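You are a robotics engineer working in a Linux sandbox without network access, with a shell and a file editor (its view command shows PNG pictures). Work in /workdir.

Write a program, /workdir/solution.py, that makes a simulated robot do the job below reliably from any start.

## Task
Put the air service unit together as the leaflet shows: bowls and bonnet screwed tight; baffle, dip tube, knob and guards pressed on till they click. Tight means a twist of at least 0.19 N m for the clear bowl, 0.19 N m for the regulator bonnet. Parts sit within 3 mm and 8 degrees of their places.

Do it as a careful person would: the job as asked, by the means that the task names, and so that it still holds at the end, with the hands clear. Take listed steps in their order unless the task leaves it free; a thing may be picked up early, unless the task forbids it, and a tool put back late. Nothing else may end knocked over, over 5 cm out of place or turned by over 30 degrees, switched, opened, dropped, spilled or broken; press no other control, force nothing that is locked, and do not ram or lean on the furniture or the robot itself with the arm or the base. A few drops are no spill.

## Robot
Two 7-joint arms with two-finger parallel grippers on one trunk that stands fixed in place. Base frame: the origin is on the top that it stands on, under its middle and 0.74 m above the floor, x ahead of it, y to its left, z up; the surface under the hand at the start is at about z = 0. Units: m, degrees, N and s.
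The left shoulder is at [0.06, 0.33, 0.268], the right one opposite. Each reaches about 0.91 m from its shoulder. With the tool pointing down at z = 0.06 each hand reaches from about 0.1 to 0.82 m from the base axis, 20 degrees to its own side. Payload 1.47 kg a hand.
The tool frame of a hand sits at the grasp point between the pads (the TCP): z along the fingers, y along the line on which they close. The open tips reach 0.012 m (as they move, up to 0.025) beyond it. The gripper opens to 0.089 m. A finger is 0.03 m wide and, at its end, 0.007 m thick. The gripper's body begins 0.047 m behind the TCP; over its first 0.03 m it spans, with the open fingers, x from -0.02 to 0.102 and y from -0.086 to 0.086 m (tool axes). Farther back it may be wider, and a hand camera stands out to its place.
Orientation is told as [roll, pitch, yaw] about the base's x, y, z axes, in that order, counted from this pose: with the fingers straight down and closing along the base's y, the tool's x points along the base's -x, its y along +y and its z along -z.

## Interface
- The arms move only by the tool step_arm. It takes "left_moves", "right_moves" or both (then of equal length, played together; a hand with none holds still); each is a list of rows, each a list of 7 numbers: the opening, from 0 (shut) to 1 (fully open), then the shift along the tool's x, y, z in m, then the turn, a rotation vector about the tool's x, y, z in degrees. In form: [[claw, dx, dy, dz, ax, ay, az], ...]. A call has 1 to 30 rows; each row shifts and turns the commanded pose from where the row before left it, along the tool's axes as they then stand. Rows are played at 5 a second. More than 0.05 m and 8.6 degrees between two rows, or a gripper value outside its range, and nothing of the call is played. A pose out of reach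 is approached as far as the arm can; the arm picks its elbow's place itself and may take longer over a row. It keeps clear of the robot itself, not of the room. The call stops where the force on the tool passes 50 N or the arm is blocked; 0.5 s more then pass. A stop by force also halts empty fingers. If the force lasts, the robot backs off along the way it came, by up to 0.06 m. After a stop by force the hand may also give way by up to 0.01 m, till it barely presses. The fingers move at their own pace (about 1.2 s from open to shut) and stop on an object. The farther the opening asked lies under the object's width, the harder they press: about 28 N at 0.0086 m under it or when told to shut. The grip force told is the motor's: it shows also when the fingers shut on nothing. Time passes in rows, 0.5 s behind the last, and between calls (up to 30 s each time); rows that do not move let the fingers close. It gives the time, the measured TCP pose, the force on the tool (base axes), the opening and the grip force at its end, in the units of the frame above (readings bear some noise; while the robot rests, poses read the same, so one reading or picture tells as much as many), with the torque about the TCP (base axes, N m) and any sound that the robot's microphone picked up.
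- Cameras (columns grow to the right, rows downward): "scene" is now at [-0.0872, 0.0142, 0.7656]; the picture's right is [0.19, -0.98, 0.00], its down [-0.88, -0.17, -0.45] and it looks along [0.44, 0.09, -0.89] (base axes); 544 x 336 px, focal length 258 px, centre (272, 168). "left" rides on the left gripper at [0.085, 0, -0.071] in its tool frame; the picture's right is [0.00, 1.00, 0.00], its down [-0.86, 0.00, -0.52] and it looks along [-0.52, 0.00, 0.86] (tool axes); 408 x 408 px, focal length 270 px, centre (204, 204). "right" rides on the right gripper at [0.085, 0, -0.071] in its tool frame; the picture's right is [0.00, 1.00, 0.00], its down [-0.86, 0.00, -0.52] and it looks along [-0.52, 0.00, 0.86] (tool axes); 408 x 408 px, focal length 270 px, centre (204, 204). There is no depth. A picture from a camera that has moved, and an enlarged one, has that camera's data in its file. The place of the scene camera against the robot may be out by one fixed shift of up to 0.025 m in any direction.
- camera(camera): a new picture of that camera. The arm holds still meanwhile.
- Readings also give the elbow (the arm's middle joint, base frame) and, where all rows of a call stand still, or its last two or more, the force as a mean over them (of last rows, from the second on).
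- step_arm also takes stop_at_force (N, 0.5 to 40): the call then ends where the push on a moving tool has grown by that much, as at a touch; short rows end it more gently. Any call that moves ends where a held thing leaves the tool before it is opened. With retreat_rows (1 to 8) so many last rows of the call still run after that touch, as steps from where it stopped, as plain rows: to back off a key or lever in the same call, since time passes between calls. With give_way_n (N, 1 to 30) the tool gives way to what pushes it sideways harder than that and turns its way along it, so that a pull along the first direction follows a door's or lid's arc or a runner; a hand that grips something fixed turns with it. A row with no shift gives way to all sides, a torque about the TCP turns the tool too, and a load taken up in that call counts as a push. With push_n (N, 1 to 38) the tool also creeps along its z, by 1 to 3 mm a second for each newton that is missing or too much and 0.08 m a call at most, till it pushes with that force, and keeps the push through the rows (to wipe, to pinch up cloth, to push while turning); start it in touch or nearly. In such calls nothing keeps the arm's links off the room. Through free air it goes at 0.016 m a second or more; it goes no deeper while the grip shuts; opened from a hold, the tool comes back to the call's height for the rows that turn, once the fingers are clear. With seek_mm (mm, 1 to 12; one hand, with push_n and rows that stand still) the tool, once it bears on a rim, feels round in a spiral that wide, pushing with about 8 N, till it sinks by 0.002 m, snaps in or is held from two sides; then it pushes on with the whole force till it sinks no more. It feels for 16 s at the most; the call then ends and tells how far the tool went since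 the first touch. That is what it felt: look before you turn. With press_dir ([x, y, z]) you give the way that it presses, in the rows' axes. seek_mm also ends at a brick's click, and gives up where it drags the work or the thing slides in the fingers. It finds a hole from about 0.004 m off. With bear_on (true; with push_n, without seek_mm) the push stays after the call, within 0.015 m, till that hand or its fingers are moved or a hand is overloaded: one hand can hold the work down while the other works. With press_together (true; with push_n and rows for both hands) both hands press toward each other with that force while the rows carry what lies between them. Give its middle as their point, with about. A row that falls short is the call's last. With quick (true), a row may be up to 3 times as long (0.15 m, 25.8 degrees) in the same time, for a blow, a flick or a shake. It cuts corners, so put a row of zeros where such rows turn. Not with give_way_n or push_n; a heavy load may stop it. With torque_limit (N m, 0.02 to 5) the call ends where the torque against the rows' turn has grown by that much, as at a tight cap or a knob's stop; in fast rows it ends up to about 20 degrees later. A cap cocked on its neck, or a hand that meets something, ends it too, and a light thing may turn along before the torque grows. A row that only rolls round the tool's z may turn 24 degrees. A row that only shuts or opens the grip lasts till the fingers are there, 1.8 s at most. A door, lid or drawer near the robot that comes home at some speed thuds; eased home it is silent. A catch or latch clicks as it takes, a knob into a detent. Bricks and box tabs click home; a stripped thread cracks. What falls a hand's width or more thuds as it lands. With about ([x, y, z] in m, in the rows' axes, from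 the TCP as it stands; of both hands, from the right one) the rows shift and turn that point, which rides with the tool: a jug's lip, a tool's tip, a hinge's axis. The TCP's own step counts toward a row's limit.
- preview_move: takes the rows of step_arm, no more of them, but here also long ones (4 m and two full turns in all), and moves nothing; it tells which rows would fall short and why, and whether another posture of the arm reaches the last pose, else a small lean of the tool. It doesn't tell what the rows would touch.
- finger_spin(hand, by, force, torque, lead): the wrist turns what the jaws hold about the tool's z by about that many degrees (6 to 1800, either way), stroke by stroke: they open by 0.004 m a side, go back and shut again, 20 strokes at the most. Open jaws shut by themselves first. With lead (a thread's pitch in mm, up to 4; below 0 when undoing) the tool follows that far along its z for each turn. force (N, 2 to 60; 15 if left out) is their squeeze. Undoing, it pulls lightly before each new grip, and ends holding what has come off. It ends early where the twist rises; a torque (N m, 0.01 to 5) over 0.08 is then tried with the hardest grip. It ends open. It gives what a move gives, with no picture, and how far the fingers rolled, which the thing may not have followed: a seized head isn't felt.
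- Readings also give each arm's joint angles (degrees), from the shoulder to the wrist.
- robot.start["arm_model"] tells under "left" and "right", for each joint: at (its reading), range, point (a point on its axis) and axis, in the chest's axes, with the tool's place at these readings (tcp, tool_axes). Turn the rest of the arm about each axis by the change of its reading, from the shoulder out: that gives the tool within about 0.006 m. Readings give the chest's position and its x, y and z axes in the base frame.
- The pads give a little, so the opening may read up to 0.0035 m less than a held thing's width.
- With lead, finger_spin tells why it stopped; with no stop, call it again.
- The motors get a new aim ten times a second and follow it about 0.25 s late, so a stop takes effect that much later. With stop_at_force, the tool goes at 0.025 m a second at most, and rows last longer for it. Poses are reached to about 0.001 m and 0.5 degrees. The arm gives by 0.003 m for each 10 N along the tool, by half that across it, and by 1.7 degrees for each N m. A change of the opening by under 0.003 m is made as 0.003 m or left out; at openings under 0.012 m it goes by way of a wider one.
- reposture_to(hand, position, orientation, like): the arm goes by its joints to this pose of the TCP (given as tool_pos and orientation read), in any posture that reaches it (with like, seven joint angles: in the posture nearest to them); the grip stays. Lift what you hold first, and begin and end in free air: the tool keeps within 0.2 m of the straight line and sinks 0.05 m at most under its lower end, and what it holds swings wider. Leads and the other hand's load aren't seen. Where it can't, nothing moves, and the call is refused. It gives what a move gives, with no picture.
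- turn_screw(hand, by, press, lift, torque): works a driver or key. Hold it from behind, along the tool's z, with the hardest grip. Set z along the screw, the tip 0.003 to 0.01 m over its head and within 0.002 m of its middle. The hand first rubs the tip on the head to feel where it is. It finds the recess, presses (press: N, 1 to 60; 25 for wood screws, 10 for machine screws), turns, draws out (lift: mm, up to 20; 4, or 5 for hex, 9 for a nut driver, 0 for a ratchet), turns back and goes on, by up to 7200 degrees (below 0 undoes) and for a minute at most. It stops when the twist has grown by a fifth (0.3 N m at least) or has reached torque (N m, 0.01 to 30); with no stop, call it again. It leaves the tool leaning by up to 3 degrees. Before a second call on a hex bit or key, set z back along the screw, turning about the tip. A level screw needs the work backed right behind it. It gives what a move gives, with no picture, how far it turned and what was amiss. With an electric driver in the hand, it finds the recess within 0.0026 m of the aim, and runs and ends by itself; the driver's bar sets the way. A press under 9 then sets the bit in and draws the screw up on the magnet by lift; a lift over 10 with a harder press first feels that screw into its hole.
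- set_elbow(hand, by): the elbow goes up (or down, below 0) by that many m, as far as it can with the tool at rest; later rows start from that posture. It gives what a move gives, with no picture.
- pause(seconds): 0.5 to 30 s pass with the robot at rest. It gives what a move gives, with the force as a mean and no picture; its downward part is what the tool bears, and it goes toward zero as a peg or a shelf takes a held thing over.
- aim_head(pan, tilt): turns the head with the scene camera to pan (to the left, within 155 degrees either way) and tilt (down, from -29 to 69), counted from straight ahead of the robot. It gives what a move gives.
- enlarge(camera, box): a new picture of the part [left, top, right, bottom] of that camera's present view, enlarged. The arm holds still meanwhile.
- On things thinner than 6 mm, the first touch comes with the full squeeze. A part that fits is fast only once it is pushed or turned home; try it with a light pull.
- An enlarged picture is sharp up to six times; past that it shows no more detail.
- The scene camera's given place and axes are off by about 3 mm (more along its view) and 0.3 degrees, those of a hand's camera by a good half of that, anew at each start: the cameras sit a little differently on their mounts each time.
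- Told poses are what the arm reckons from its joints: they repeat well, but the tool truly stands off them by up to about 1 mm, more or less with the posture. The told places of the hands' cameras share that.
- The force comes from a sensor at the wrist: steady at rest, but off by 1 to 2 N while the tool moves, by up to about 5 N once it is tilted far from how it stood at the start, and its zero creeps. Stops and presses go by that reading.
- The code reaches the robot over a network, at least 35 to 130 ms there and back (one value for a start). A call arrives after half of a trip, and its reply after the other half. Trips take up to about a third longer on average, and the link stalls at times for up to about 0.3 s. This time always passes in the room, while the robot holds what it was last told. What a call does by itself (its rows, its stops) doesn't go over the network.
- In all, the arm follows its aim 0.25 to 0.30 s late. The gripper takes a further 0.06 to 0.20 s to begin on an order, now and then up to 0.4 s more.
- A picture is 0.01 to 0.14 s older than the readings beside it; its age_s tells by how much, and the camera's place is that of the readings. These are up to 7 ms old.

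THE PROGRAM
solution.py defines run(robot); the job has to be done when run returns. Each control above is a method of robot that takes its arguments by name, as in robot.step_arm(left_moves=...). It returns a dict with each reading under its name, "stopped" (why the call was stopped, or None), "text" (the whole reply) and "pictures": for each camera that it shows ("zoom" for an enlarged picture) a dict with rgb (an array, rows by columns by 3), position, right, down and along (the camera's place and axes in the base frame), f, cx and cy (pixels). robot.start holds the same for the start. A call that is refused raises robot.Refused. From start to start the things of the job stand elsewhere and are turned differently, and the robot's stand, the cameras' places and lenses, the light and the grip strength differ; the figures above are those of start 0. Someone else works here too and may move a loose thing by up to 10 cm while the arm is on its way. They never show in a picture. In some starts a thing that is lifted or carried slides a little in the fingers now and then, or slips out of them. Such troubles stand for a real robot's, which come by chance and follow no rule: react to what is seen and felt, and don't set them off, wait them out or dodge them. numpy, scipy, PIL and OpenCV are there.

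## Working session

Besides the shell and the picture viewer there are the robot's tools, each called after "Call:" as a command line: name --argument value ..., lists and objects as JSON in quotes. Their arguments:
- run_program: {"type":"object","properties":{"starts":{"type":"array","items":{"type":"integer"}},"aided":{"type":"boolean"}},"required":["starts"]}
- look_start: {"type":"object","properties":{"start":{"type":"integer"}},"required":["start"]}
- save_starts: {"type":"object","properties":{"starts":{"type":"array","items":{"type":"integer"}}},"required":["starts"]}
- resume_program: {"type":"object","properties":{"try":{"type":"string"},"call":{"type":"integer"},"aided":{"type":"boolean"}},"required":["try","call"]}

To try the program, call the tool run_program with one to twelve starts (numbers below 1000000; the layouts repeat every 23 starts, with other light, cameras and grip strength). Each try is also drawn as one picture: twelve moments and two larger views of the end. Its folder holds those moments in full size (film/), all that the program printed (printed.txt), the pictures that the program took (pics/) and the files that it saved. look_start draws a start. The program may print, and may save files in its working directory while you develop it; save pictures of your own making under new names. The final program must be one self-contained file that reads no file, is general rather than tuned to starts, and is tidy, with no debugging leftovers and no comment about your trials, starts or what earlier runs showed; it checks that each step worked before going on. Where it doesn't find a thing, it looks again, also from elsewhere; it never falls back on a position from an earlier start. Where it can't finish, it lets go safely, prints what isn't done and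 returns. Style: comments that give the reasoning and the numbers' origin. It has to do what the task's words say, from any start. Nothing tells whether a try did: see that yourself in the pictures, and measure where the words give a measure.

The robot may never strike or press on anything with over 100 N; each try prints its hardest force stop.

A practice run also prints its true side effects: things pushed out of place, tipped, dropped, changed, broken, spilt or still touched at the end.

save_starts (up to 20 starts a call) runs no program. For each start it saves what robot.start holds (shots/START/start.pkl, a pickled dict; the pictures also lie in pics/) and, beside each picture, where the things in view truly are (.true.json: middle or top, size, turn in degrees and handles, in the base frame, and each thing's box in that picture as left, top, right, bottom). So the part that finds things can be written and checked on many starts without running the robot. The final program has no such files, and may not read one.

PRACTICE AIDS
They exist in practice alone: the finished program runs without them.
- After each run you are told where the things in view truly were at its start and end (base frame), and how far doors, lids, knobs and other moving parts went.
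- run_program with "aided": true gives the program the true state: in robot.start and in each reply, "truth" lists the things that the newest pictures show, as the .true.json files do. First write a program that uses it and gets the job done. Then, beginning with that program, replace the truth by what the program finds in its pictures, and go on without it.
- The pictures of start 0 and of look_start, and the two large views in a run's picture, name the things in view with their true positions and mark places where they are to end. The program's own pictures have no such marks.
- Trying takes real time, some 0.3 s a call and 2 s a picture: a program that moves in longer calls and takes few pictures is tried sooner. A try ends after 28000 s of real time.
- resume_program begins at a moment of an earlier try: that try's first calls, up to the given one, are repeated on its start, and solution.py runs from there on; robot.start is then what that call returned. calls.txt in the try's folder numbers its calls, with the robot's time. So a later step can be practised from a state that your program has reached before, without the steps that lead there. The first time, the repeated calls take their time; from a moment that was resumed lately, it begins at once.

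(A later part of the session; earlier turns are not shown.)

```bash
cd /workdir && cat src/40_room.py src/50_arm.py
```

```text
# ---------------------------------------------------------------- the bench

# The unit's stations lie on a row 88.5 mm apart; each is a turned boss on a block 56 mm high.
STATION_Y = dict(filter=0.0885, regulator=0.0, oiler=-0.0885)
STATION_SHAPES = dict(
    filter=Shape((18.3, 56), (18.3, 65.5), (17.8, 66), (4, 66), (4, 118), (2.7, 119.5)),
    regulator=Shape((25, 56), (25, 72), (20.8, 72), (20.8, 81.3), (20.1, 82)),
    oiler=Shape((18.3, 56), (18.3, 65.5), (17.8, 66), (3, 66), (3, 79.3), (1.8, 80.5)))
# The bright faces that mark the stations in a picture: their height and the radii of their rims.
RIMS = dict(filter=(0.066, [0.0177]), oiler=(0.066, [0.0177]), regulator=(0.082, [0.01975, 0.00925]))
BLOCK_TOP = 0.056
PLATE = np.array([0.040, 0.151, 0.006])
LEAFLET_LEAN, LEAFLET_HALF_WIDTH, LEAFLET_LENGTH = 26.0, 0.21, 0.296
TABLE = Box((-2, -2, -1), (2, 2, 0))
# The robot's own mast: its foot, the bracket on it and the pole that leans back.
MAST = [Rod((0, 0, 0), (0, 0, 0.092), 0.048), Box((-0.115, -0.028, 0.088), (0.071, 0.028, 0.115)),
        Rod((-0.01, 0, 0.11), (-0.2, 0, 0.72), 0.024), Box((-0.22, -0.07, 0.69), (-0.04, 0.07, 0.86))]


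class Room:
    """The unit, the bench round it and the parts on it. The unit's axes have their origin under
    the regulator, x toward the leaflet and y toward the filter."""

    def __init__(self, origin, axes):
        self.origin, self.axes, self.parts = origin, axes, []
        self.leaflet = np.array([0.166, 0.025, 0.0])   # middle of its lower edge, in the unit's axes
        self.mat = np.array([[-0.43, -0.6], [0.39, 0.6]])   # walls stand on its far and left edges

    def place(self, points):
        return self.origin + np.asarray(points, float) @ self.axes.T

    def local(self, points):
        return (points - self.origin) @ self.axes

    def station(self, name):
        return self.place([0, STATION_Y[name], 0])

    def box(self, low, high):
        return Box(low, high, self.origin, self.axes)

    def unit_solids(self):
        solids = [self.box(PLATE * [-1, -1, 0], PLATE), self.box((-0.031, -0.122, 0), (0.031, 0.122, 0.056)),
                  self.box((-0.011, -0.140, 0), (0.011, 0.140, 0.042)),       # air ports
                  self.box((-0.047, -0.015, 0.010), (0, 0.015, 0.042))]       # gauge
        for name, shape in STATION_SHAPES.items():
            solids += shape.solids(self.station(name), Z)
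        return solids

    def fixed_solids(self):
        """The unit with what has been fitted to it, and the leaflet with its prop."""
        solids = self.unit_solids() + [
            Box((0, -LEAFLET_HALF_WIDTH, 0), (0.08, LEAFLET_HALF_WIDTH, LEAFLET_LENGTH),
                self.place(self.leaflet), self.axes @ turn(Y, LEAFLET_LEAN)),
            self.box(self.leaflet + [0.05, -LEAFLET_HALF_WIDTH, 0], self.leaflet + [0.22, LEAFLET_HALF_WIDTH, 0.1])]
        return solids + [solid for part in self.parts if part.fitted for solid in part.solids()]

    def loose(self, skip=None):
        """The parts that are known to lie on the mat."""
        return [part for part in self.parts if part is not skip and part.base is not None and not (part.hand or part.fitted)]

    def solids(self, skip=None):
        """All that an arm must keep off, the table's top aside."""
        (_, right), (back, left) = self.mat
        return self.fixed_solids() + [solid for part in self.loose(skip) for solid in part.solids()] + [
            self.box((back, -2, -1), (2, 2, 2)), self.box((-2, left, -1), (2, 2, 2)),
            # The next bench, with someone else's small parts and leaflet on it.
            self.box((-0.4, -2, 0), (back, right - 0.03, 0.08)), self.box((0.08, -2, 0), (back, right - 0.1, 0.33))]

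    def rim_centre(self, name):
        return self.station(name) + RIMS[name][0] * Z

    def rim_edges(self, name, pitch):
        """Points and tangents of a station's bright rims."""
        spokes = np.vstack([radius * circle(Z, max(16, int(2 * np.pi * radius / pitch))) for radius in RIMS[name][1]])
        return self.rim_centre(name) + spokes, np.cross(Z, spokes) / np.linalg.norm(spokes, axis=1, keepdims=True)


def polygon_edges(corners, pitch):
    """Points and tangents along a chain of corners."""
    points, tangents = [], []
    for a, b in zip(corners[:-1], corners[1:]):
        points.append(spaced(a, b, max(3, int(norm(b - a) / pitch)))[1:-1])
        tangents.append(np.tile(unit(b - a), (len(points[-1]), 1)))
    return np.vstack(points), np.vstack(tangents)


# ---------------------------------------------------------------- the arms

FULL_GAP = 0.089
HALF_FINGER = 0.016   # half a finger's width
HOVER = 0.09          # the hand comes straight down on things from this far above them
SWINGS = (0, -35, 35, -70, 70)   # the elbow's places that are tried


def tip_reach(gap):
    """How far the tips stand beyond the TCP: the fingers swing on links 55 mm long, and reach
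    farthest (25.7 mm) at an opening of 18 mm."""
    return 0.0257 - 0.055 + math.sqrt(0.055 ** 2 - ((gap - 0.018) / 2) ** 2)


def gripper_balls(gap):
    """Balls (x, y, z, radius in the tool's axes) that fill the gripper at this opening."""
    tip, pad = tip_reach(gap), gap / 2
    knuckle = (0.048 + 0.36 * gap, -0.040 - 0.33 * gap)
    side = [(x, pad + 0.0035, tip - z, 0.004) for x in np.linspace(-0.013, 0.013, 5)
            for z in (0.003, 0.009, 0.016, 0.024, 0.033, 0.042)]
    side += [(0, pad + 0.007, tip - z, 0.008) for z in (0.018, 0.028, 0.038)]
    side += [(0, y, z, 0.012) for y, z in spaced((pad + 0.009, tip - 0.047), knuckle, 4)]
    side += [(x, y, -0.055, 0.009) for x in (-0.015, 0.015) for y in (0.008, 0.025, 0.042)]
    side += [(0, 0.030, -0.072, 0.025), (0, 0.022, -0.100, 0.032), (0, 0.015, -0.130, 0.037)]
    middle = [(0, 0, -0.072, 0.025), (-0.045, 0, -0.099, 0.027),   # palm, and the box on its back
              (0.094, 0, -0.081, 0.021), (0.07, 0, -0.097, 0.01), (0.05, 0, -0.11, 0.01)]   # camera
    return np.vstack([side, np.array(side) * [1, -1, 1, 1], middle])


def leaning(lean, yaw):
    """Tool axes with the camera toward the heading `yaw` and its side raised by `lean`."""
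    return turn(Z, yaw) @ turn(Y, -lean) @ frame(-Z, X)


def carried(balls, positions, axes):
    """The centres of tool-fixed balls for a batch of tool poses."""
    return positions[:, None] + balls[:, :3] @ axes.transpose(0, 2, 1)


def nearest(a, a_radii, b, b_radii):
    """The least gap between two sets of balls, for each member of a batch."""
    square = (a * a).sum(-1)[..., :, None] + (b * b).sum(-1)[..., None, :] - 2 * a @ np.swapaxes(b, -1, -2)
    return (np.sqrt(np.maximum(square, 0)) - a_radii[:, None] - b_radii).min((-1, -2))


class Chain:
    """An arm's joints, from the model that the robot tells; works on batches of postures."""

    COLUMN, UPPER, FORE, WRIST = slice(0, 7), slice(7, 13), slice(13, 26), slice(26, 31)

    def __init__(self, start, side):
        model, chest = start["arm_model"][side], np.array(start["chest axes"]).T
        self.at, (self.low, self.high) = np.array(model["at"]), np.array(model["range"]).T
        self.points = np.array(model["point"]) @ chest.T + start["chest position"]
        self.joints = np.array([unit(a) for a in model["axis"]]) @ chest.T
        self.tcp = chest @ model["tcp"] + start["chest position"]
        self.tool = Rotation.from_matrix(chest @ np.array(model["tool_axes"]).T).as_matrix()
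        self.mirror = -1 if side == "left" else 1

    def forward(self, postures):
        """Joint points, joint axes, TCP and tool axes."""
        postures = np.atleast_2d(postures)
        rotation, shift = np.tile(np.eye(3), (len(postures), 1, 1)), np.zeros((len(postures), 3))
        points, joints = np.empty((2, len(postures), 7, 3))
        for j, (point, joint) in enumerate(zip(self.points, self.joints)):
            points[:, j], joints[:, j] = rotation @ point + shift, rotation @ joint
            by, cross = np.radians(postures[:, j] - self.at[j])[:, None, None], np.cross(np.eye(3), joint)
            rotation = rotation @ (np.eye(3) + np.sin(by) * cross + (1 - np.cos(by)) * (cross @ cross))
            shift = points[:, j] - rotation @ point
        return points, joints, rotation @ self.tcp + shift, rotation @ self.tool

    def solve(self, positions, axes, postures, rounds=25):
        """Damped Newton steps to these tool poses. The third joint, which swings the elbow, is kept."""
        postures, free = np.array(postures, float), [0, 1, 3, 4, 5, 6]
        for _ in range(rounds):
            points, joints, tcp, tool = self.forward(postures)
            twist = Rotation.from_matrix(axes @ tool.transpose(0, 2, 1)).as_rotvec()
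            miss = np.hstack([positions - tcp, 0.3 * twist])
            slopes = np.concatenate([np.cross(joints, tcp[:, None] - points), 0.3 * joints], 2)[:, free]
            step = np.linalg.solve(slopes @ slopes.transpose(0, 2, 1) + 1e-4 * np.eye(6), slopes @ miss[..., None])[..., 0]
            postures[:, free] += np.degrees(step / np.maximum(1, 2 * np.abs(step).max(1, keepdims=True)))
        postures[:, ::2] = (postures[:, ::2] + 180) % 360 - 180
        inside = ((postures > self.low + 6) & (postures < self.high - 6)).all(1)
        return postures, inside & (np.linalg.norm(miss, axis=1) < 5e-4)

    def postures(self, positions, axes, swings):
        """Elbow-up postures that reach these poses, and the number of the pose that each reaches."""
        wrists = positions - 0.25 * axes[:, :, 2] - self.points[0]
        bearings = self.mirror * np.degrees(np.arctan2(wrists[:, 1], wrists[:, 0]))
        seeds = [(bearing - s, -10, s, 125, roll, 65, 0) for bearing in bearings for s in swings for roll in (-45, 45)]
        which = np.repeat(np.arange(len(positions)), 2 * len(swings))
        found, good = self.solve(positions[which], axes[which], seeds)
        good[1::2] &= ~(good[::2] & (np.abs(found[::2] - found[1::2]).max(1) < 2))
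        return found[good], which[good]

    def balls(self, postures):
        """Balls that fill the arm (the links sit beside their joints), and the tool's pose."""
        points, joints, tcp, tool = self.forward(postures)
        shoulder, elbow, wrist, flange = points[:, 1], points[:, 3], points[:, 4], points[:, 6]
        up, fore = (points[:, 2] - shoulder) / 0.293, joints[:, 4] * self.mirror
        a, b, c = (joints[:, j] * self.mirror for j in (1, 3, 5))
        links = [(shoulder - 0.23 * Z, shoulder, 0.052, 6), (shoulder - 0.02 * a, shoulder, 0.052, 1),
                 (shoulder + 0.085 * a, shoulder + 0.085 * a + 0.12 * up, 0.052, 3),
                 (shoulder + 0.13 * up, shoulder + 0.23 * up, 0.052, 3),
                 (elbow + 0.02 * b, elbow - 0.085 * b, 0.052, 3),
                 (elbow - 0.08 * b + 0.05 * fore, wrist - 0.25 * fore - 0.075 * b, 0.05, 2),
                 (wrist - 0.26 * fore, wrist - 0.14 * fore, 0.045, 4),
                 (wrist - 0.11 * fore - 0.045 * c, wrist - 0.07 * c, 0.04, 4),
                 (wrist, flange - 0.095 * tool[:, :, 2], 0.047, 3), (flange - 0.05 * tool[:, :, 2], flange, 0.042, 2)]
        centres = np.stack([p + k * (q - p) for p, q, _, n in links for k in np.linspace(0, 1, n)], 1)
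        return centres, np.concatenate([[r] * n for _, _, r, n in links]), tcp, tool


class Hand:
    """One arm with its gripper and camera. `aim` is the commanded pose, which the robot keeps from
    call to call; the tool itself rests up to a millimetre off it."""

    def __init__(self, link, side):
        self.link, self.side, self.chain = link, side, Chain(link.reply, side)
        self.room = self.other = self.part = self.parked = None
        self.aim, self.opening = self.pose, FULL_GAP
        self.fix, self.stations = np.zeros(6), None
        self.lens = Picture(link.reply["pictures"][side])
        position, axes = self.pose
        self.camera = axes.T @ (self.lens.eye - position), axes.T @ self.lens.axes

    def reading(self, name):
        return np.array(self.link.reply[f"{self.side}_{name}"], float)

    @property
    def pose(self):
        turned = Rotation.from_euler("xyz", self.reading("orientation"), degrees=True)
        return self.reading("tool_pos"), turned.as_matrix() @ TOOL_DOWN

    @property
    def posture(self):
        return self.reading("joint angles")

    @property
    def gap(self):
        return float(self.reading("finger_gap"))

    # -- seeing

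    def view(self, pose=None):
        position, axes = self.pose if pose is None else pose
        return View(position + axes @ self.camera[0], axes @ self.camera[1], self.lens.f,
                    self.lens.middle, self.lens.size, self.fix)

    def look(self, points=None):
        """A picture from this hand, enlarged round the points if some are given."""
        return self.link.picture(self.side, self.fix, None if points is None else self.view().box_round(points))

    def fingers(self):
        position, axes = self.pose
        tip, pad = tip_reach(self.gap), self.gap / 2
        return [Box((-HALF_FINGER, y, -0.05), (HALF_FINGER, y + 0.010, tip), position, axes)
                for y in (pad, -pad - 0.010)]

    # -- keeping clear

    def robot_solids(self):
        """The mast, and the arms' feet with the plugs behind them."""
        feet = [flat(hand.chain.points[0]) for hand in (self, self.other)]
        return MAST + [Rod(foot, foot + 0.012 * Z, 0.065) for foot in feet] + [
            Box((-0.115, -0.03, 0), (0, 0.03, 0.065), foot) for foot in feet]

    def tool_balls(self, gap=None):
        balls = gripper_balls(self.gap if gap is None else gap)
        if self.part is None:
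            return balls
        points = self.part.shape.surface(self.part.grip.base, self.part.grip.axis, 10).reshape(-1, 3)
        return np.vstack([balls, np.hstack([points, np.full((len(points), 1), 2 * MM)])])

    def body(self, posture=None, with_tool=True):
        """The centres and radii of all this arm's balls."""
        centres, radii, tcp, tool = self.chain.balls(self.posture if posture is None else posture)
        balls = self.tool_balls()[:None if with_tool else 0]
        return np.vstack([centres[0], carried(balls, tcp, tool)[0]]), np.concatenate([radii, balls[:, 3]])

    def tool_slack(self, positions, axes, balls, solids):
        """How far the gripper stays from the solids and the robot's stand at each of these poses."""
        centres = carried(balls, positions, axes)
        gaps = np.minimum(distance_to(solids, centres), distance_to(self.robot_solids(), centres) - 0.008)
        return (gaps - balls[:, 3]).min(1)

    def arm_slack(self, postures, balls, other=None):
        """How far the arm stays from the room, from itself and from the other arm, less a margin
        for the coarseness of its balls."""
        centres, radii, tcp, tool = self.chain.balls(postures)
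        moving, wrist, inner = slice(Chain.UPPER.start, None), Chain.WRIST, slice(0, Chain.UPPER.stop)
        gaps = np.minimum(distance_to(self.room.solids() + MAST, centres[:, moving], 0.15), centres[:, moving, 2])
        slack = (gaps - radii[moving]).min(1) - 0.008
        coarse = balls[(balls[:, 3] > 5 * MM) | (np.arange(len(balls)) % 3 == 0)]
        hand = np.concatenate([centres[:, wrist], carried(coarse, tcp, tool)], 1)
        sizes = np.concatenate([radii[wrist], coarse[:, 3]])
        slack = np.minimum(slack, nearest(hand, sizes, centres[:, inner], radii[inner]) - 0.012)
        slack = np.minimum(slack, nearest(hand[:, 5:], sizes[5:], centres[:, Chain.FORE], radii[Chain.FORE]) - 0.012)
        whole = np.concatenate([centres[:, Chain.UPPER.start:wrist.start], hand], 1)
        sizes = np.concatenate([radii[Chain.UPPER.start:wrist.start], sizes])
        return np.minimum(slack, nearest(whole, sizes, *(other or self.other.body())) - 0.012)

    def slack(self, postures, gap=None):
        balls = self.tool_balls(gap)
        _, _, tcp, tool = self.chain.forward(postures)
        return np.minimum(self.arm_slack(postures, balls), self.tool_slack(tcp, tool, balls, self.room.solids() + [TABLE]))

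    def strain(self, postures):
        """A cost for postures that are twisted, near a joint's end, near a singular wrist or far away."""
        room_left = np.minimum(postures - self.chain.low, self.chain.high - postures)
        return (np.abs(postures[:, 2]) / 150 + np.maximum(0, np.abs(postures[:, 4]) - 70) / 60
                + np.maximum(0, 20 - room_left).sum(1) / 15 + np.maximum(0, 20 - np.abs(postures[:, 5])) / 20
                + np.abs(postures - self.posture).max(1) / 600)

    def options(self, positions, axes, swings=SWINGS, gap=None, least=0.015):
        """Clear postures for free-air poses: (cost, number of the pose, posture), best first."""
        postures, which = self.chain.postures(np.array(positions), np.array(axes), swings)
        if not len(postures):
            return []
        slack = self.slack(postures, gap)
        cost = self.strain(postures) + np.maximum(0, 0.04 - slack) * 25
        return [(cost[i], which[i], postures[i]) for i in np.argsort(cost) if slack[i] > least]

    def approaches(self, positions, axes, balls, solids, rise=HOVER):
        """Ways of coming straight down on these poses while the other hand is parked:
        (cost, number of the pose, posture above it), best first."""
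        slack = self.tool_slack(positions, axes, balls, solids)
        for height in np.linspace(0, rise, 5)[1:]:
            clear = slack > 0.003
            if clear.any():
                slack[clear] = np.minimum(slack[clear], self.tool_slack(positions[clear] + height * Z, axes[clear], balls, solids))
        clear = np.flatnonzero(slack > 0.003)
        if not len(clear):
            return []
        above, which = self.chain.postures(positions[clear] + rise * Z, axes[clear], SWINGS)
        if not len(above):
            return []
        which = clear[which]
        below, good = self.chain.solve(positions[which], axes[which], above, rounds=8)
        parked = self.other.body(self.other.parked)
        spare = np.minimum(self.arm_slack(above, balls, parked), self.arm_slack(below, balls, parked))
        good &= (spare > 0.005) & (np.abs(above - below).max(1) < 45)
        cost = ((self.strain(above) + self.strain(below)) / 2 + np.maximum(0, 0.04 - spare) * 25
                + np.maximum(0, 0.015 - slack[which]) * 120)
        return [(cost[i], which[i], above[i]) for i in np.argsort(cost) if good[i]]

    # -- moving through free air

    def route(self, goal):
        """A chain of postures to the goal with clear joint-space lines between them. The lines of a
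        random road map are checked only as the shortest way comes to need them."""
        start, pace = self.posture, np.array([0.5, 0.5, 0.35, 0.4, 0.25, 0.25, 0.1]) * math.pi / 180
        ends = self.slack(np.array([start, goal]))

        def clear(a, b):
            way = spaced(a, b, int(np.abs(b - a) @ pace / 0.012) + 2)
            need = np.minimum(0.02, np.minimum(ends[0] - 0.002 + 0.05 * np.abs(way - start) @ pace,
                                               ends[1] - 0.002 + 0.05 * np.abs(way - goal) @ pace))
            return (self.slack(way) > need).all()

        if clear(start, goal):
            return [goal]
        _, _, tcp, tool = self.chain.forward(np.array([start, goal] * 2))
        lifted, good = self.chain.solve(tcp + np.outer([0.07, 0.07, 0.16, 0.16], Z), tool, [start, goal] * 2)
        dice = np.random.default_rng(0)
        for spread in (15, 30, 50):
            nodes = start + dice.random((90, 1)) * (goal - start) + dice.normal(0, spread, (90, 7))
            nodes = np.clip(nodes - [0, 0, 0, spread / 2, 0, 0, 0], self.chain.low + 8, self.chain.high - 8)
            nodes = np.vstack([start, goal, lifted[good], nodes[self.slack(nodes) > 0.025]])
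            length, known = np.abs(nodes[:, None] - nodes) @ pace + 0.15, set()
            for _ in range(150):
                before = dijkstra(length, indices=1, return_predecessors=True)[1]
                if before[0] < 0:
                    break
                way = [0]
                while way[-1] != 1:
                    way.append(before[way[-1]])
                for a, b in zip(way, way[1:]):
                    if (a, b) not in known and not clear(nodes[a], nodes[b]):
                        length[a, b] = length[b, a] = 0
                        break
                    known.add((a, b))
                else:
                    return list(nodes[way[1:]])
        raise Trouble(f"the {self.side} arm finds no clear way")

    def travel(self, goal, pose=None):
        """Go to a posture; `pose` is the tool's exact pose there."""
        route = self.route(goal)
        while route:
            _, _, tcp, tool = self.chain.forward(spaced(self.posture, route[0], 9))
            # The robot takes a joint-space line only if the tool stays near the straight one.
            bulge = np.linalg.norm(tcp - spaced(tcp[0], tcp[-1], 9), axis=1).max()
            if bulge > 0.12 or tcp[:, 2].min() < min(tcp[0, 2], tcp[-1, 2]) - 0.03:
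                route.insert(0, (self.posture + route[0]) / 2)
                continue
            posture = route.pop(0)
            position, axes = (tcp[-1], tool[-1]) if route or pose is None else pose
            angles = Rotation.from_matrix(axes @ TOOL_DOWN).as_euler("xyz", degrees=True)
            self.link.call("reposture_to", hand=self.side, position=position.tolist(),
                           orientation=angles.tolist(), like=posture.tolist())
            self.aim = position, axes
            if self.link.reply["stopped"] or norm(self.pose[0] - position) > 0.01:
                self.aim = self.pose
                raise Trouble(f"the {self.side} arm was stopped on its way")

    def go(self, positions, axes, costs=None, **how):
        """Go to the best of these free-air poses that can be reached, and tell its number."""
        options = self.options(positions, axes, **how)
        if costs is not None:
            options.sort(key=lambda option: option[0] + costs[option[1]])
        for _, k, posture in options[:5]:
            try:
                self.travel(posture, (positions[k], axes[k]))
                return k
            except Trouble:
                continue
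        raise Trouble(f"the {self.side} hand can't get where it should")

    # -- moving along straight lines

    def rows(self, position, axes, step):
        start, facing = self.aim
        twist = Rotation.from_matrix(facing.T @ axes).as_rotvec(degrees=True)
        count = max(1, math.ceil(norm(position - start) / step), math.ceil(norm(twist) / 7))
        each, rows = Rotation.from_rotvec(twist / count, degrees=True).as_matrix(), []
        for _ in range(count):
            rows.append([self.opening / FULL_GAP, *(facing.T @ (position - start) / count), *(twist / count)])
            facing = facing @ each
        return np.array(rows).tolist()

    def play(self, rows, **how):
        return self.link.call("step_arm", **{f"{self.side}_moves": rows}, **how)

    def move(self, position, axes=None, step=0.02, **how):
        """Move in a straight line; tells whether the tool got there without being stopped."""
        start, axes = self.aim[0], self.aim[1] if axes is None else axes
        rows = self.rows(position, axes, step)
        for first in range(0, len(rows), 30):
            if self.play(rows[first:first + 30], **how)["stopped"]:
                # A stop leaves the aim on the line, as far along as the tool got.
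                way = (position - start) / max(norm(position - start), 1e-9)
                along = start + way * np.dot(self.pose[0] - start, way)
                self.aim = (along, axes) if angle(axes[:, 0], self.pose[1][:, 0]) < 1 else self.pose
                break
        else:
            self.aim = position, axes
        if norm(self.pose[0] - self.aim[0]) > 0.012:
            self.aim = self.pose
            return False
        return not self.link.reply["stopped"]

    def advance(self, distance, **how):
        """Move along the fingers."""
        return self.move(self.aim[0] + distance * self.aim[1][:, 2], **how)

    def open(self, gap):
        self.opening = float(np.clip(gap, 0, FULL_GAP))
        self.play([[self.opening / FULL_GAP, 0, 0, 0, 0, 0, 0]])


class Link:
    """The robot's controls, with the newest reply and the sounds heard so far."""

    def __init__(self, robot):
        self.robot, self.reply, self.sounds = robot, robot.start, []

    def call(self, control, **arguments):
        try:
            reply = getattr(self.robot, control)(**arguments)
        except self.robot.Refused as refusal:
            raise Trouble(f"{control} was refused: {refusal}") from None
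        self.reply = {**self.reply, **reply}
        self.sounds += [line for line in reply["text"].splitlines() if line.startswith("sound")]
        return reply

    def picture(self, camera, fix=np.zeros(6), box=None):
        if box is None:
            return Picture(self.call("camera", camera=camera)["pictures"][camera], fix)
        return Picture(self.call("enlarge", camera=camera, box=box)["pictures"]["zoom"], fix)
```

```bash
cd /workdir && cat src/55_seeing.py src/60_setup.py src/65_bench.py
```

```text
# ---------------------------------------------------------------- telling the parts apart

def grown(mask, pixels):
    size = 2 * max(1, round(pixels)) + 1
    return cv2.dilate(mask.astype(np.uint8), cv2.getStructuringElement(cv2.MORPH_ELLIPSE, (size, size))) > 0


def open_mat(picture, hand):
    """The pixels in which bare mat would show, were it not for the loose parts."""
    room, (width, height) = hand.room, picture.size
    pixels = np.stack(np.meshgrid(np.arange(width), np.arange(height)), -1) + 0.5
    ground = room.local(picture.ground(pixels))[..., :2]
    on_mat = ((ground > room.mat[0] + 0.015) & (ground < room.mat[1] - 0.015)).all(-1)
    clouds = [solid.points() for solid in room.fixed_solids() + hand.robot_solids()]
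    for centre, radius in zip(*(np.concatenate(both) for both in zip(hand.body(), hand.other.body()))):
        if norm(centre - picture.eye) > radius + 0.03:
            clouds.append(centre + 1.1 * radius * circle(centre - picture.eye, 12))
    return on_mat & ~grown(picture.patch(clouds), 0.003 / picture.grain(flat(picture.eye)))


def off_colour(picture, free):
    """The pixels whose hue is not the mat's, holes filled. Shadows keep the hue, and even a clear
    bowl greys it by 0.08; light and lens shade it slowly, which a quadratic takes up."""
    hue = np.log(picture.smooth + 12) @ [[-1, -1], [0, 2], [1, -1]]
    v, u = np.mgrid[-1:1:free.shape[0] * 1j, -1:1:free.shape[1] * 1j]
    terms = np.stack([1 + 0 * u, u, v, u * u, u * v, v * v], -1)
    if free.sum() < 500:
        return np.zeros_like(free)
    off = np.linalg.norm(hue - np.median(hue[free], 0), axis=2)
    for _ in range(3):
        mat = free & (off <= max(0.03, np.percentile(off[free], 55)))
        known = terms[mat][::7]
        fit = np.linalg.solve(known.T @ known + np.diag([0, 1, 1, 9, 9, 9]), known.T @ hue[mat][::7])
        off = np.linalg.norm(hue - terms @ fit, axis=2)
    return binary_fill_holes(free & (off > 0.025 + 2 * np.median(off[mat])))


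def colour_shares(picture, mask, mat):
    """What shares of the mask are red, warm (orange to yellow), green, blue, or dark beside the mat."""
    hue, saturation, value = cv2.cvtColor(picture.smooth, cv2.COLOR_RGB2HSV)[mask].T
    tint = np.digitize(hue, [12, 75, 175, 290]) % 4
    tinted = (saturation > np.where(tint == 3, 0.5, 0.22)) & (value > 45)   # the mat itself is a pale blue
    shares = {name: np.mean(tinted & (tint == k)) for k, name in enumerate(("red", "warm", "green", "blue"))}
    return shares | dict(dark=np.mean(~tinted & (value < 0.55 * np.median(picture.smooth[mat].max(1)))))


def overlap(picture, blob, free, shape, base, axis):
    """How well a part in this pose covers the blob and nothing else; also its silhouette."""
    silhouette = picture.silhouette(shape, base, axis)
    shown = silhouette & free
    if shown.sum() < 0.5 * silhouette.sum():
        return 0.0, shown
    return (shown & blob).sum() / max((shown | blob).sum(), 1), shown


def best_pose(picture, blob, free, shape, tilt):
    """The pose at this tilt in which the shape covers the blob best: overlap, base, axis."""
    small = picture.shrunk(3)
    blob, free = blob[1::3, 1::3], free[1::3, 1::3]
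    middle = np.argwhere(blob).mean(0)[::-1] + 0.5
    poses = []
    for yaw in range(0, 360, 15) if tilt % 180 else [0]:
        axis = turn(Z, yaw) @ turn(Y, tilt) @ Z
        level = shape.lift(axis) + axis[2] * shape.height / 2
        base = small.ground(middle, level) - axis * shape.height / 2
        for _ in range(2):
            _, shown = overlap(small, blob, free, shape, base, axis)
            if shown.any():
                base = base + small.ground(middle, level) - small.ground(np.argwhere(shown).mean(0)[::-1] + 0.5, level)
        poses.append((overlap(small, blob, free, shape, base, axis)[0], base, axis))
    return max(poses, key=lambda pose: pose[0])


def on_table(axis):
    """The ways in which a resting part's pose can be out."""
    return shifts([X, Y], 0.004) + (turns([Z], 6) if abs(axis[2]) < 0.99 else [])


def recognise(picture, blob, free, mat, kinds, screens):
    """The kind and resting pose that explain a blob best: (merit, kind, base, axis). An outline
    often fits more than one pose, so those that parts are put out in get a lead."""
    shares = colour_shares(picture, blob, mat)
    poses = [(*best_pose(picture, blob, free, kind.shape, tilt), kind, tilt)
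             for kind in kinds if kind.likeness(shares) > 0.2 for tilt in kind.rests]
    merits = [(0, None, None, None)]
    for cover, base, axis, kind, tilt in sorted(poses, key=lambda pose: -pose[0])[:6]:
        if cover > 0.5:
            base, axis, share = fit_shape([picture], kind.shape, base, axis, on_table(axis), screens, widths=(10, 7, 5, 3, 2))
            cover = overlap(picture, blob, free, kind.shape, base, axis)[0]
            usual = tilt == 0 or kind.shape.height > 0.05
            merits.append(((2 * cover + share + kind.likeness(shares)) / 4 - (0 if usual else 0.06), kind, base, axis))
    return max(merits, key=lambda merit: merit[0])


def seems_in_place(picture, part, marks, free):
    """Whether the part's outline is filled and has mat round it, as far as enough of it shows."""
    grain = picture.grain(part.middle())
    silhouette = part.silhouette(picture)
    shown = silhouette & free
    if not picture.inside(picture.pixels(part.shape.surface(part.base, part.axis))).all() or shown.sum() < 0.6 * silhouette.sum():
        return True
    slack = 0.003 / grain + 1
    halo = grown(silhouette, slack + 0.004 / grain) & ~grown(silhouette, slack) & free
    return marks[shown].mean() > 0.6 and marks[halo].sum() <= 0.35 * halo.sum()


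def blobs(mask):
    count, labels = cv2.connectedComponents(mask.astype(np.uint8))
    return [labels == k for k in range(1, count)]


def look_round(hand):
    """Bring the places of the loose parts up to date with what this hand's camera shows."""
    room, picture = hand.room, hand.look()
    free = open_mat(picture, hand)
    marks = off_colour(picture, free)
    for part in room.loose():
        if not seems_in_place(picture, part, marks, free):
            log("not in place", part.kind.name, part.base)
            part.base = None
    if all(part.base is not None for part in room.parts):
        return
    for blob in blobs(marks & ~known_patch(picture, room.loose())):
        spots = picture.ground(np.argwhere(blob)[:, ::-1] + 0.5, 0.01)
        centre = spots.mean(0)
        # The smallest part covers 170 square mm.
        if blob.sum() * picture.grain(centre) ** 2 > 60e-6:
            identify(hand, centre, np.linalg.norm(spots - centre, axis=1).max())


def known_patch(picture, parts):
    mask = np.zeros(picture.size[::-1], bool)
    for part in parts:
        mask |= grown(part.silhouette(picture), 0.003 / picture.grain(part.middle()) + 1)
    return mask


def identify(hand, centre, radius):
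    """Take a closer look at a blob, and make it one of the parts that are missing if it fits."""
    missing = [part for part in hand.room.parts if part.base is None]
    if not missing or radius > 0.1:
        return
    picture = hand.look(centre + (0.012 + 1.4 * radius) * circle(centre - hand.view().eye, 8))
    free = open_mat(picture, hand)
    marks = off_colour(picture, free)
    mat = free & ~marks
    free &= ~known_patch(picture, hand.room.loose())
    near = picture.patch([centre + radius * circle(Z, 12)])
    blob = max(blobs(marks & free), key=lambda blob: (blob & near).sum(), default=None)
    if blob is not None and blob.sum() > 200 and mat.any():
        kinds = list(dict.fromkeys(part.kind for part in hand.room.parts))
        merit, kind, base, axis = recognise(picture, blob, free, mat, kinds, hand.fingers())
        part = next((part for part in missing if part.kind is kind), None)
        log("identify", centre, radius, merit, kind and kind.name, base, axis, part is not None)
        if merit > 0.72 and part:
            part.base, part.axis = base, axis


# ---------------------------------------------------------------- finding the unit

def guess_unit(picture):
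    """Lay the picture flat on the level of the unit's top and match that top (three pale blocks
    with bright bosses, dark joints between them). Returns the match, the origin and the axes."""
    pitch = 0.002
    points = np.stack(np.broadcast_arrays(np.arange(0.05, 0.75, pitch)[:, None], np.arange(-0.6, 0.6, pitch), BLOCK_TOP), -1)
    grey = np.log(picture.colours(picture.pixels(points)).mean(2) + 20)
    offsets = np.stack(np.broadcast_arrays(np.arange(-45, 46)[:, None], np.arange(-70, 71), 0), -1) * pitch
    matches = []
    for yaw in range(-32, 33, 4):
        x, y, _ = np.abs(offsets @ turn(Z, yaw)).transpose(2, 0, 1)
        pattern = np.where((y > 0.034) & (y < 0.055), -1.5, 0.0)
        pattern[np.hypot(x, np.minimum(y, np.abs(y - STATION_Y["filter"]))) < 0.015] = 0.3
        mask = ((x < 0.024) & (y < 0.118)).astype(np.float32)
        match = cv2.matchTemplate(grey, pattern.astype(np.float32), cv2.TM_CCOEFF_NORMED, mask=mask)
        match[~np.isfinite(match) | (match > 1)] = 0
        row, column = np.unravel_index(match.argmax(), match.shape)
        matches.append((match[row, column], flat(points[row + 45, column + 70]), turn(Z, yaw)))
    return max(matches, key=lambda match: match[0])


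def fit_unit(room, picture, reach):
    """Where the picture puts the unit, within `reach` of the room's idea: origin, axes, share of edges."""
    top = room.rim_centre("regulator")
    pitch = 3 * picture.grain(top)
    plate = polygon_edges(room.place(PLATE * [[1, 1, 1], [1, -1, 1], [-1, -1, 1], [-1, 1, 1], [1, 1, 1]]), 2 * pitch)
    edges = np.vstack([np.hstack(plate)[picture.visible(plate[0], room.unit_solids()[1:])]]
                      + [np.hstack(room.rim_edges(name, pitch)) for name in STATION_Y])
    edges = edges[picture.visible(edges[:, :3], [])]
    maps, tries = picture.edge_maps(), []
    for yaw in (-3, -1.5, 0, 1.5, 3):
        turned = turn(Z, yaw)
        arms, tangents = (edges[:, :3] - top) @ turned.T, edges[:, 3:] @ turned.T
        shift, merit = picture.best_shift(maps, top + arms, tangents, int(reach / picture.grain(top)))
        tries.append((merit, picture.ground(picture.pixels(top) + shift, top[2]), turned, arms, tangents))
    _, found, turned, arms, tangents = max(tries, key=lambda t: t[0])
    freedoms = shifts([X, Y], 0.005) + shifts([unit(top - picture.eye)], 0.01) + turns([Z], 2)
    shift, rotation, share = fit_edges([picture], lambda _, s, r: (found + s + arms @ r.T, tangents @ r.T),
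                                       found, freedoms, widths=(8, 6, 4, 3, 2, 2))
    return found + shift + room.origin - top, rotation @ turned @ room.axes, share


def sight_station(room, name, picture):
    """The pixel at which the middle of a station's rim shows, or None."""
    centre = room.rim_centre(name)
    points, tangents = room.rim_edges(name, 3 * picture.grain(centre))
    shift, _ = picture.best_shift(picture.edge_maps(), points, tangents, int(0.008 / picture.grain(centre)))
    start = picture.ground(picture.pixels(centre) + shift, centre[2]) - centre
    shift, _, share = fit_edges([picture], lambda _, s, r: (points + start + s, tangents), centre,
                                shifts([X, Y, Z], 0.005), widths=(8, 6, 4, 3, 2))
    return picture.pixels(centre + start + shift) if share > 0.5 else None


def adjust_camera(room, sightings):
    """Find together a hand camera's mounting error and the unit's place, from sightings of the
    stations. The priors are the told accuracy (2 mm, 0.2 degrees) and a table at z = 0."""
    sigma = np.array([0.002] * 3 + [math.radians(0.2)] * 3 + [0.03, 0.03, 0.0007, 3])
    origin, axes = flat(room.origin), room.axes

    def misses(state):
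        fix, shift, (yaw,) = np.split(state * sigma, [6, 9])
        room.origin, room.axes = origin + shift, turn(Z, yaw) @ axes
        found = []
        for name, picture, pixel in sightings:
            picture.mount(fix)
            centre = room.rim_centre(name)
            found += list((picture.pixels(centre) - pixel) * picture.grain(centre) / (0.25 * MM))
        return np.concatenate([found, state])

    state = least_squares(misses, np.zeros(10)).x
    return (state * sigma)[:6], np.abs(misses(state)[:-10]).max() * 0.25 * MM


class Bench:
    """The robot at its bench: finds the unit, sets the cameras right and parks the hands."""

    def __init__(self, robot):
        self.link = Link(robot)
        self.hands = left, right = Hand(self.link, "left"), Hand(self.link, "right")
        left.other, right.other = right, left
        self.room = None

    def find_unit(self):
        picture = Picture(self.link.reply["pictures"]["scene"])
        for pan, tilt in ((None, None), (0, 60), (25, 55), (-25, 55)):
            if pan is not None:
                self.link.call("aim_head", pan=pan, tilt=tilt)
                picture = self.link.picture("scene")
            match, origin, axes = guess_unit(picture)
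            room = Room(origin, axes)
            box = picture.box_round(room.box((-0.06, -0.175, 0), (0.06, 0.175, 0.08)).points())
            origin, room.axes, share = fit_unit(room, self.link.picture("scene", box=box), 0.02)
            log("unit", match, origin, axes[0], share)
            if match > 0.5 and share > 0.45:
                room.origin = flat(origin)   # a height found here is the head camera's own error
                self.room = self.hands[0].room = self.hands[1].room = room
                return
        raise Trouble("the unit is not to be seen")

    def park(self, hand):
        """Hold the hand high at its own end of the bench, looking down on it."""
        if hand.parked is None:
            side = -hand.chain.mirror
            y = np.clip(self.room.origin[1] + side * 0.36, -0.5, 0.5)
            spots = [(x, y - side * inward, 0.40) for inward in (0, 0.05, 0.1) for x in (0.36, 0.44)]
            hand.go(np.array(spots), [leaning(0, 0)] * len(spots), costs=0.15 * np.arange(len(spots)))
            hand.parked = hand.posture
        elif np.abs(hand.posture - hand.parked).max() > 4:
            hand.travel(hand.parked)

    def calibrate(self, hand):
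        """Sight the stations from all sides and from several heights. The sides are counted from
        the arm's bearing, which keeps the last joint off its ends."""
        room, bearing = self.room, unit(flat(self.room.origin - hand.chain.points[0]))
        self.park(hand.other)
        for _ in range(2):
            sightings = []
            for above, yaw, height in (("regulator", 135, 0.25), ("filter", 90, 0.18), ("oiler", 45, 0.15),
                                       ("regulator", -45, 0.16), ("filter", -90, 0.22), ("oiler", -135, 0.18)):
                facings = [frame(-Z, turn(Z, yaw * hand.chain.mirror + off) @ bearing) for off in (0, 25, -25)]
                hand.go([room.station(above) + height * Z] * 3, facings, costs=(0, 0.5, 0.5), swings=(0, -25, 25))
                if not sightings:
                    origin, room.axes, _ = fit_unit(room, hand.look(room.unit_solids()[0].points()), 0.035)
                    room.origin = flat(origin)
                for name in STATION_Y:
                    round_rim = room.rim_centre(name) + 0.028 * circle(Z, 12)
                    if hand.view().visible(round_rim, hand.fingers()).all():
                        picture = hand.look(round_rim)
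                        sightings.append((name, picture, sight_station(room, name, picture)))
            sightings = [sighting for sighting in sightings if sighting[2] is not None]
            if len(sightings) >= 6:
                hand.fix, worst = adjust_camera(room, sightings)
                log("calibrate", hand.side, len(sightings), hand.fix[:3] * 1000, np.degrees(hand.fix[3:]), room.origin * 1000, room.axes[0], worst * 1000)
                if worst < 2 * MM:
                    hand.stations = {name: room.station(name) for name in STATION_Y}
                    return
        raise Trouble(f"the {hand.side} camera can't make out the unit")
```

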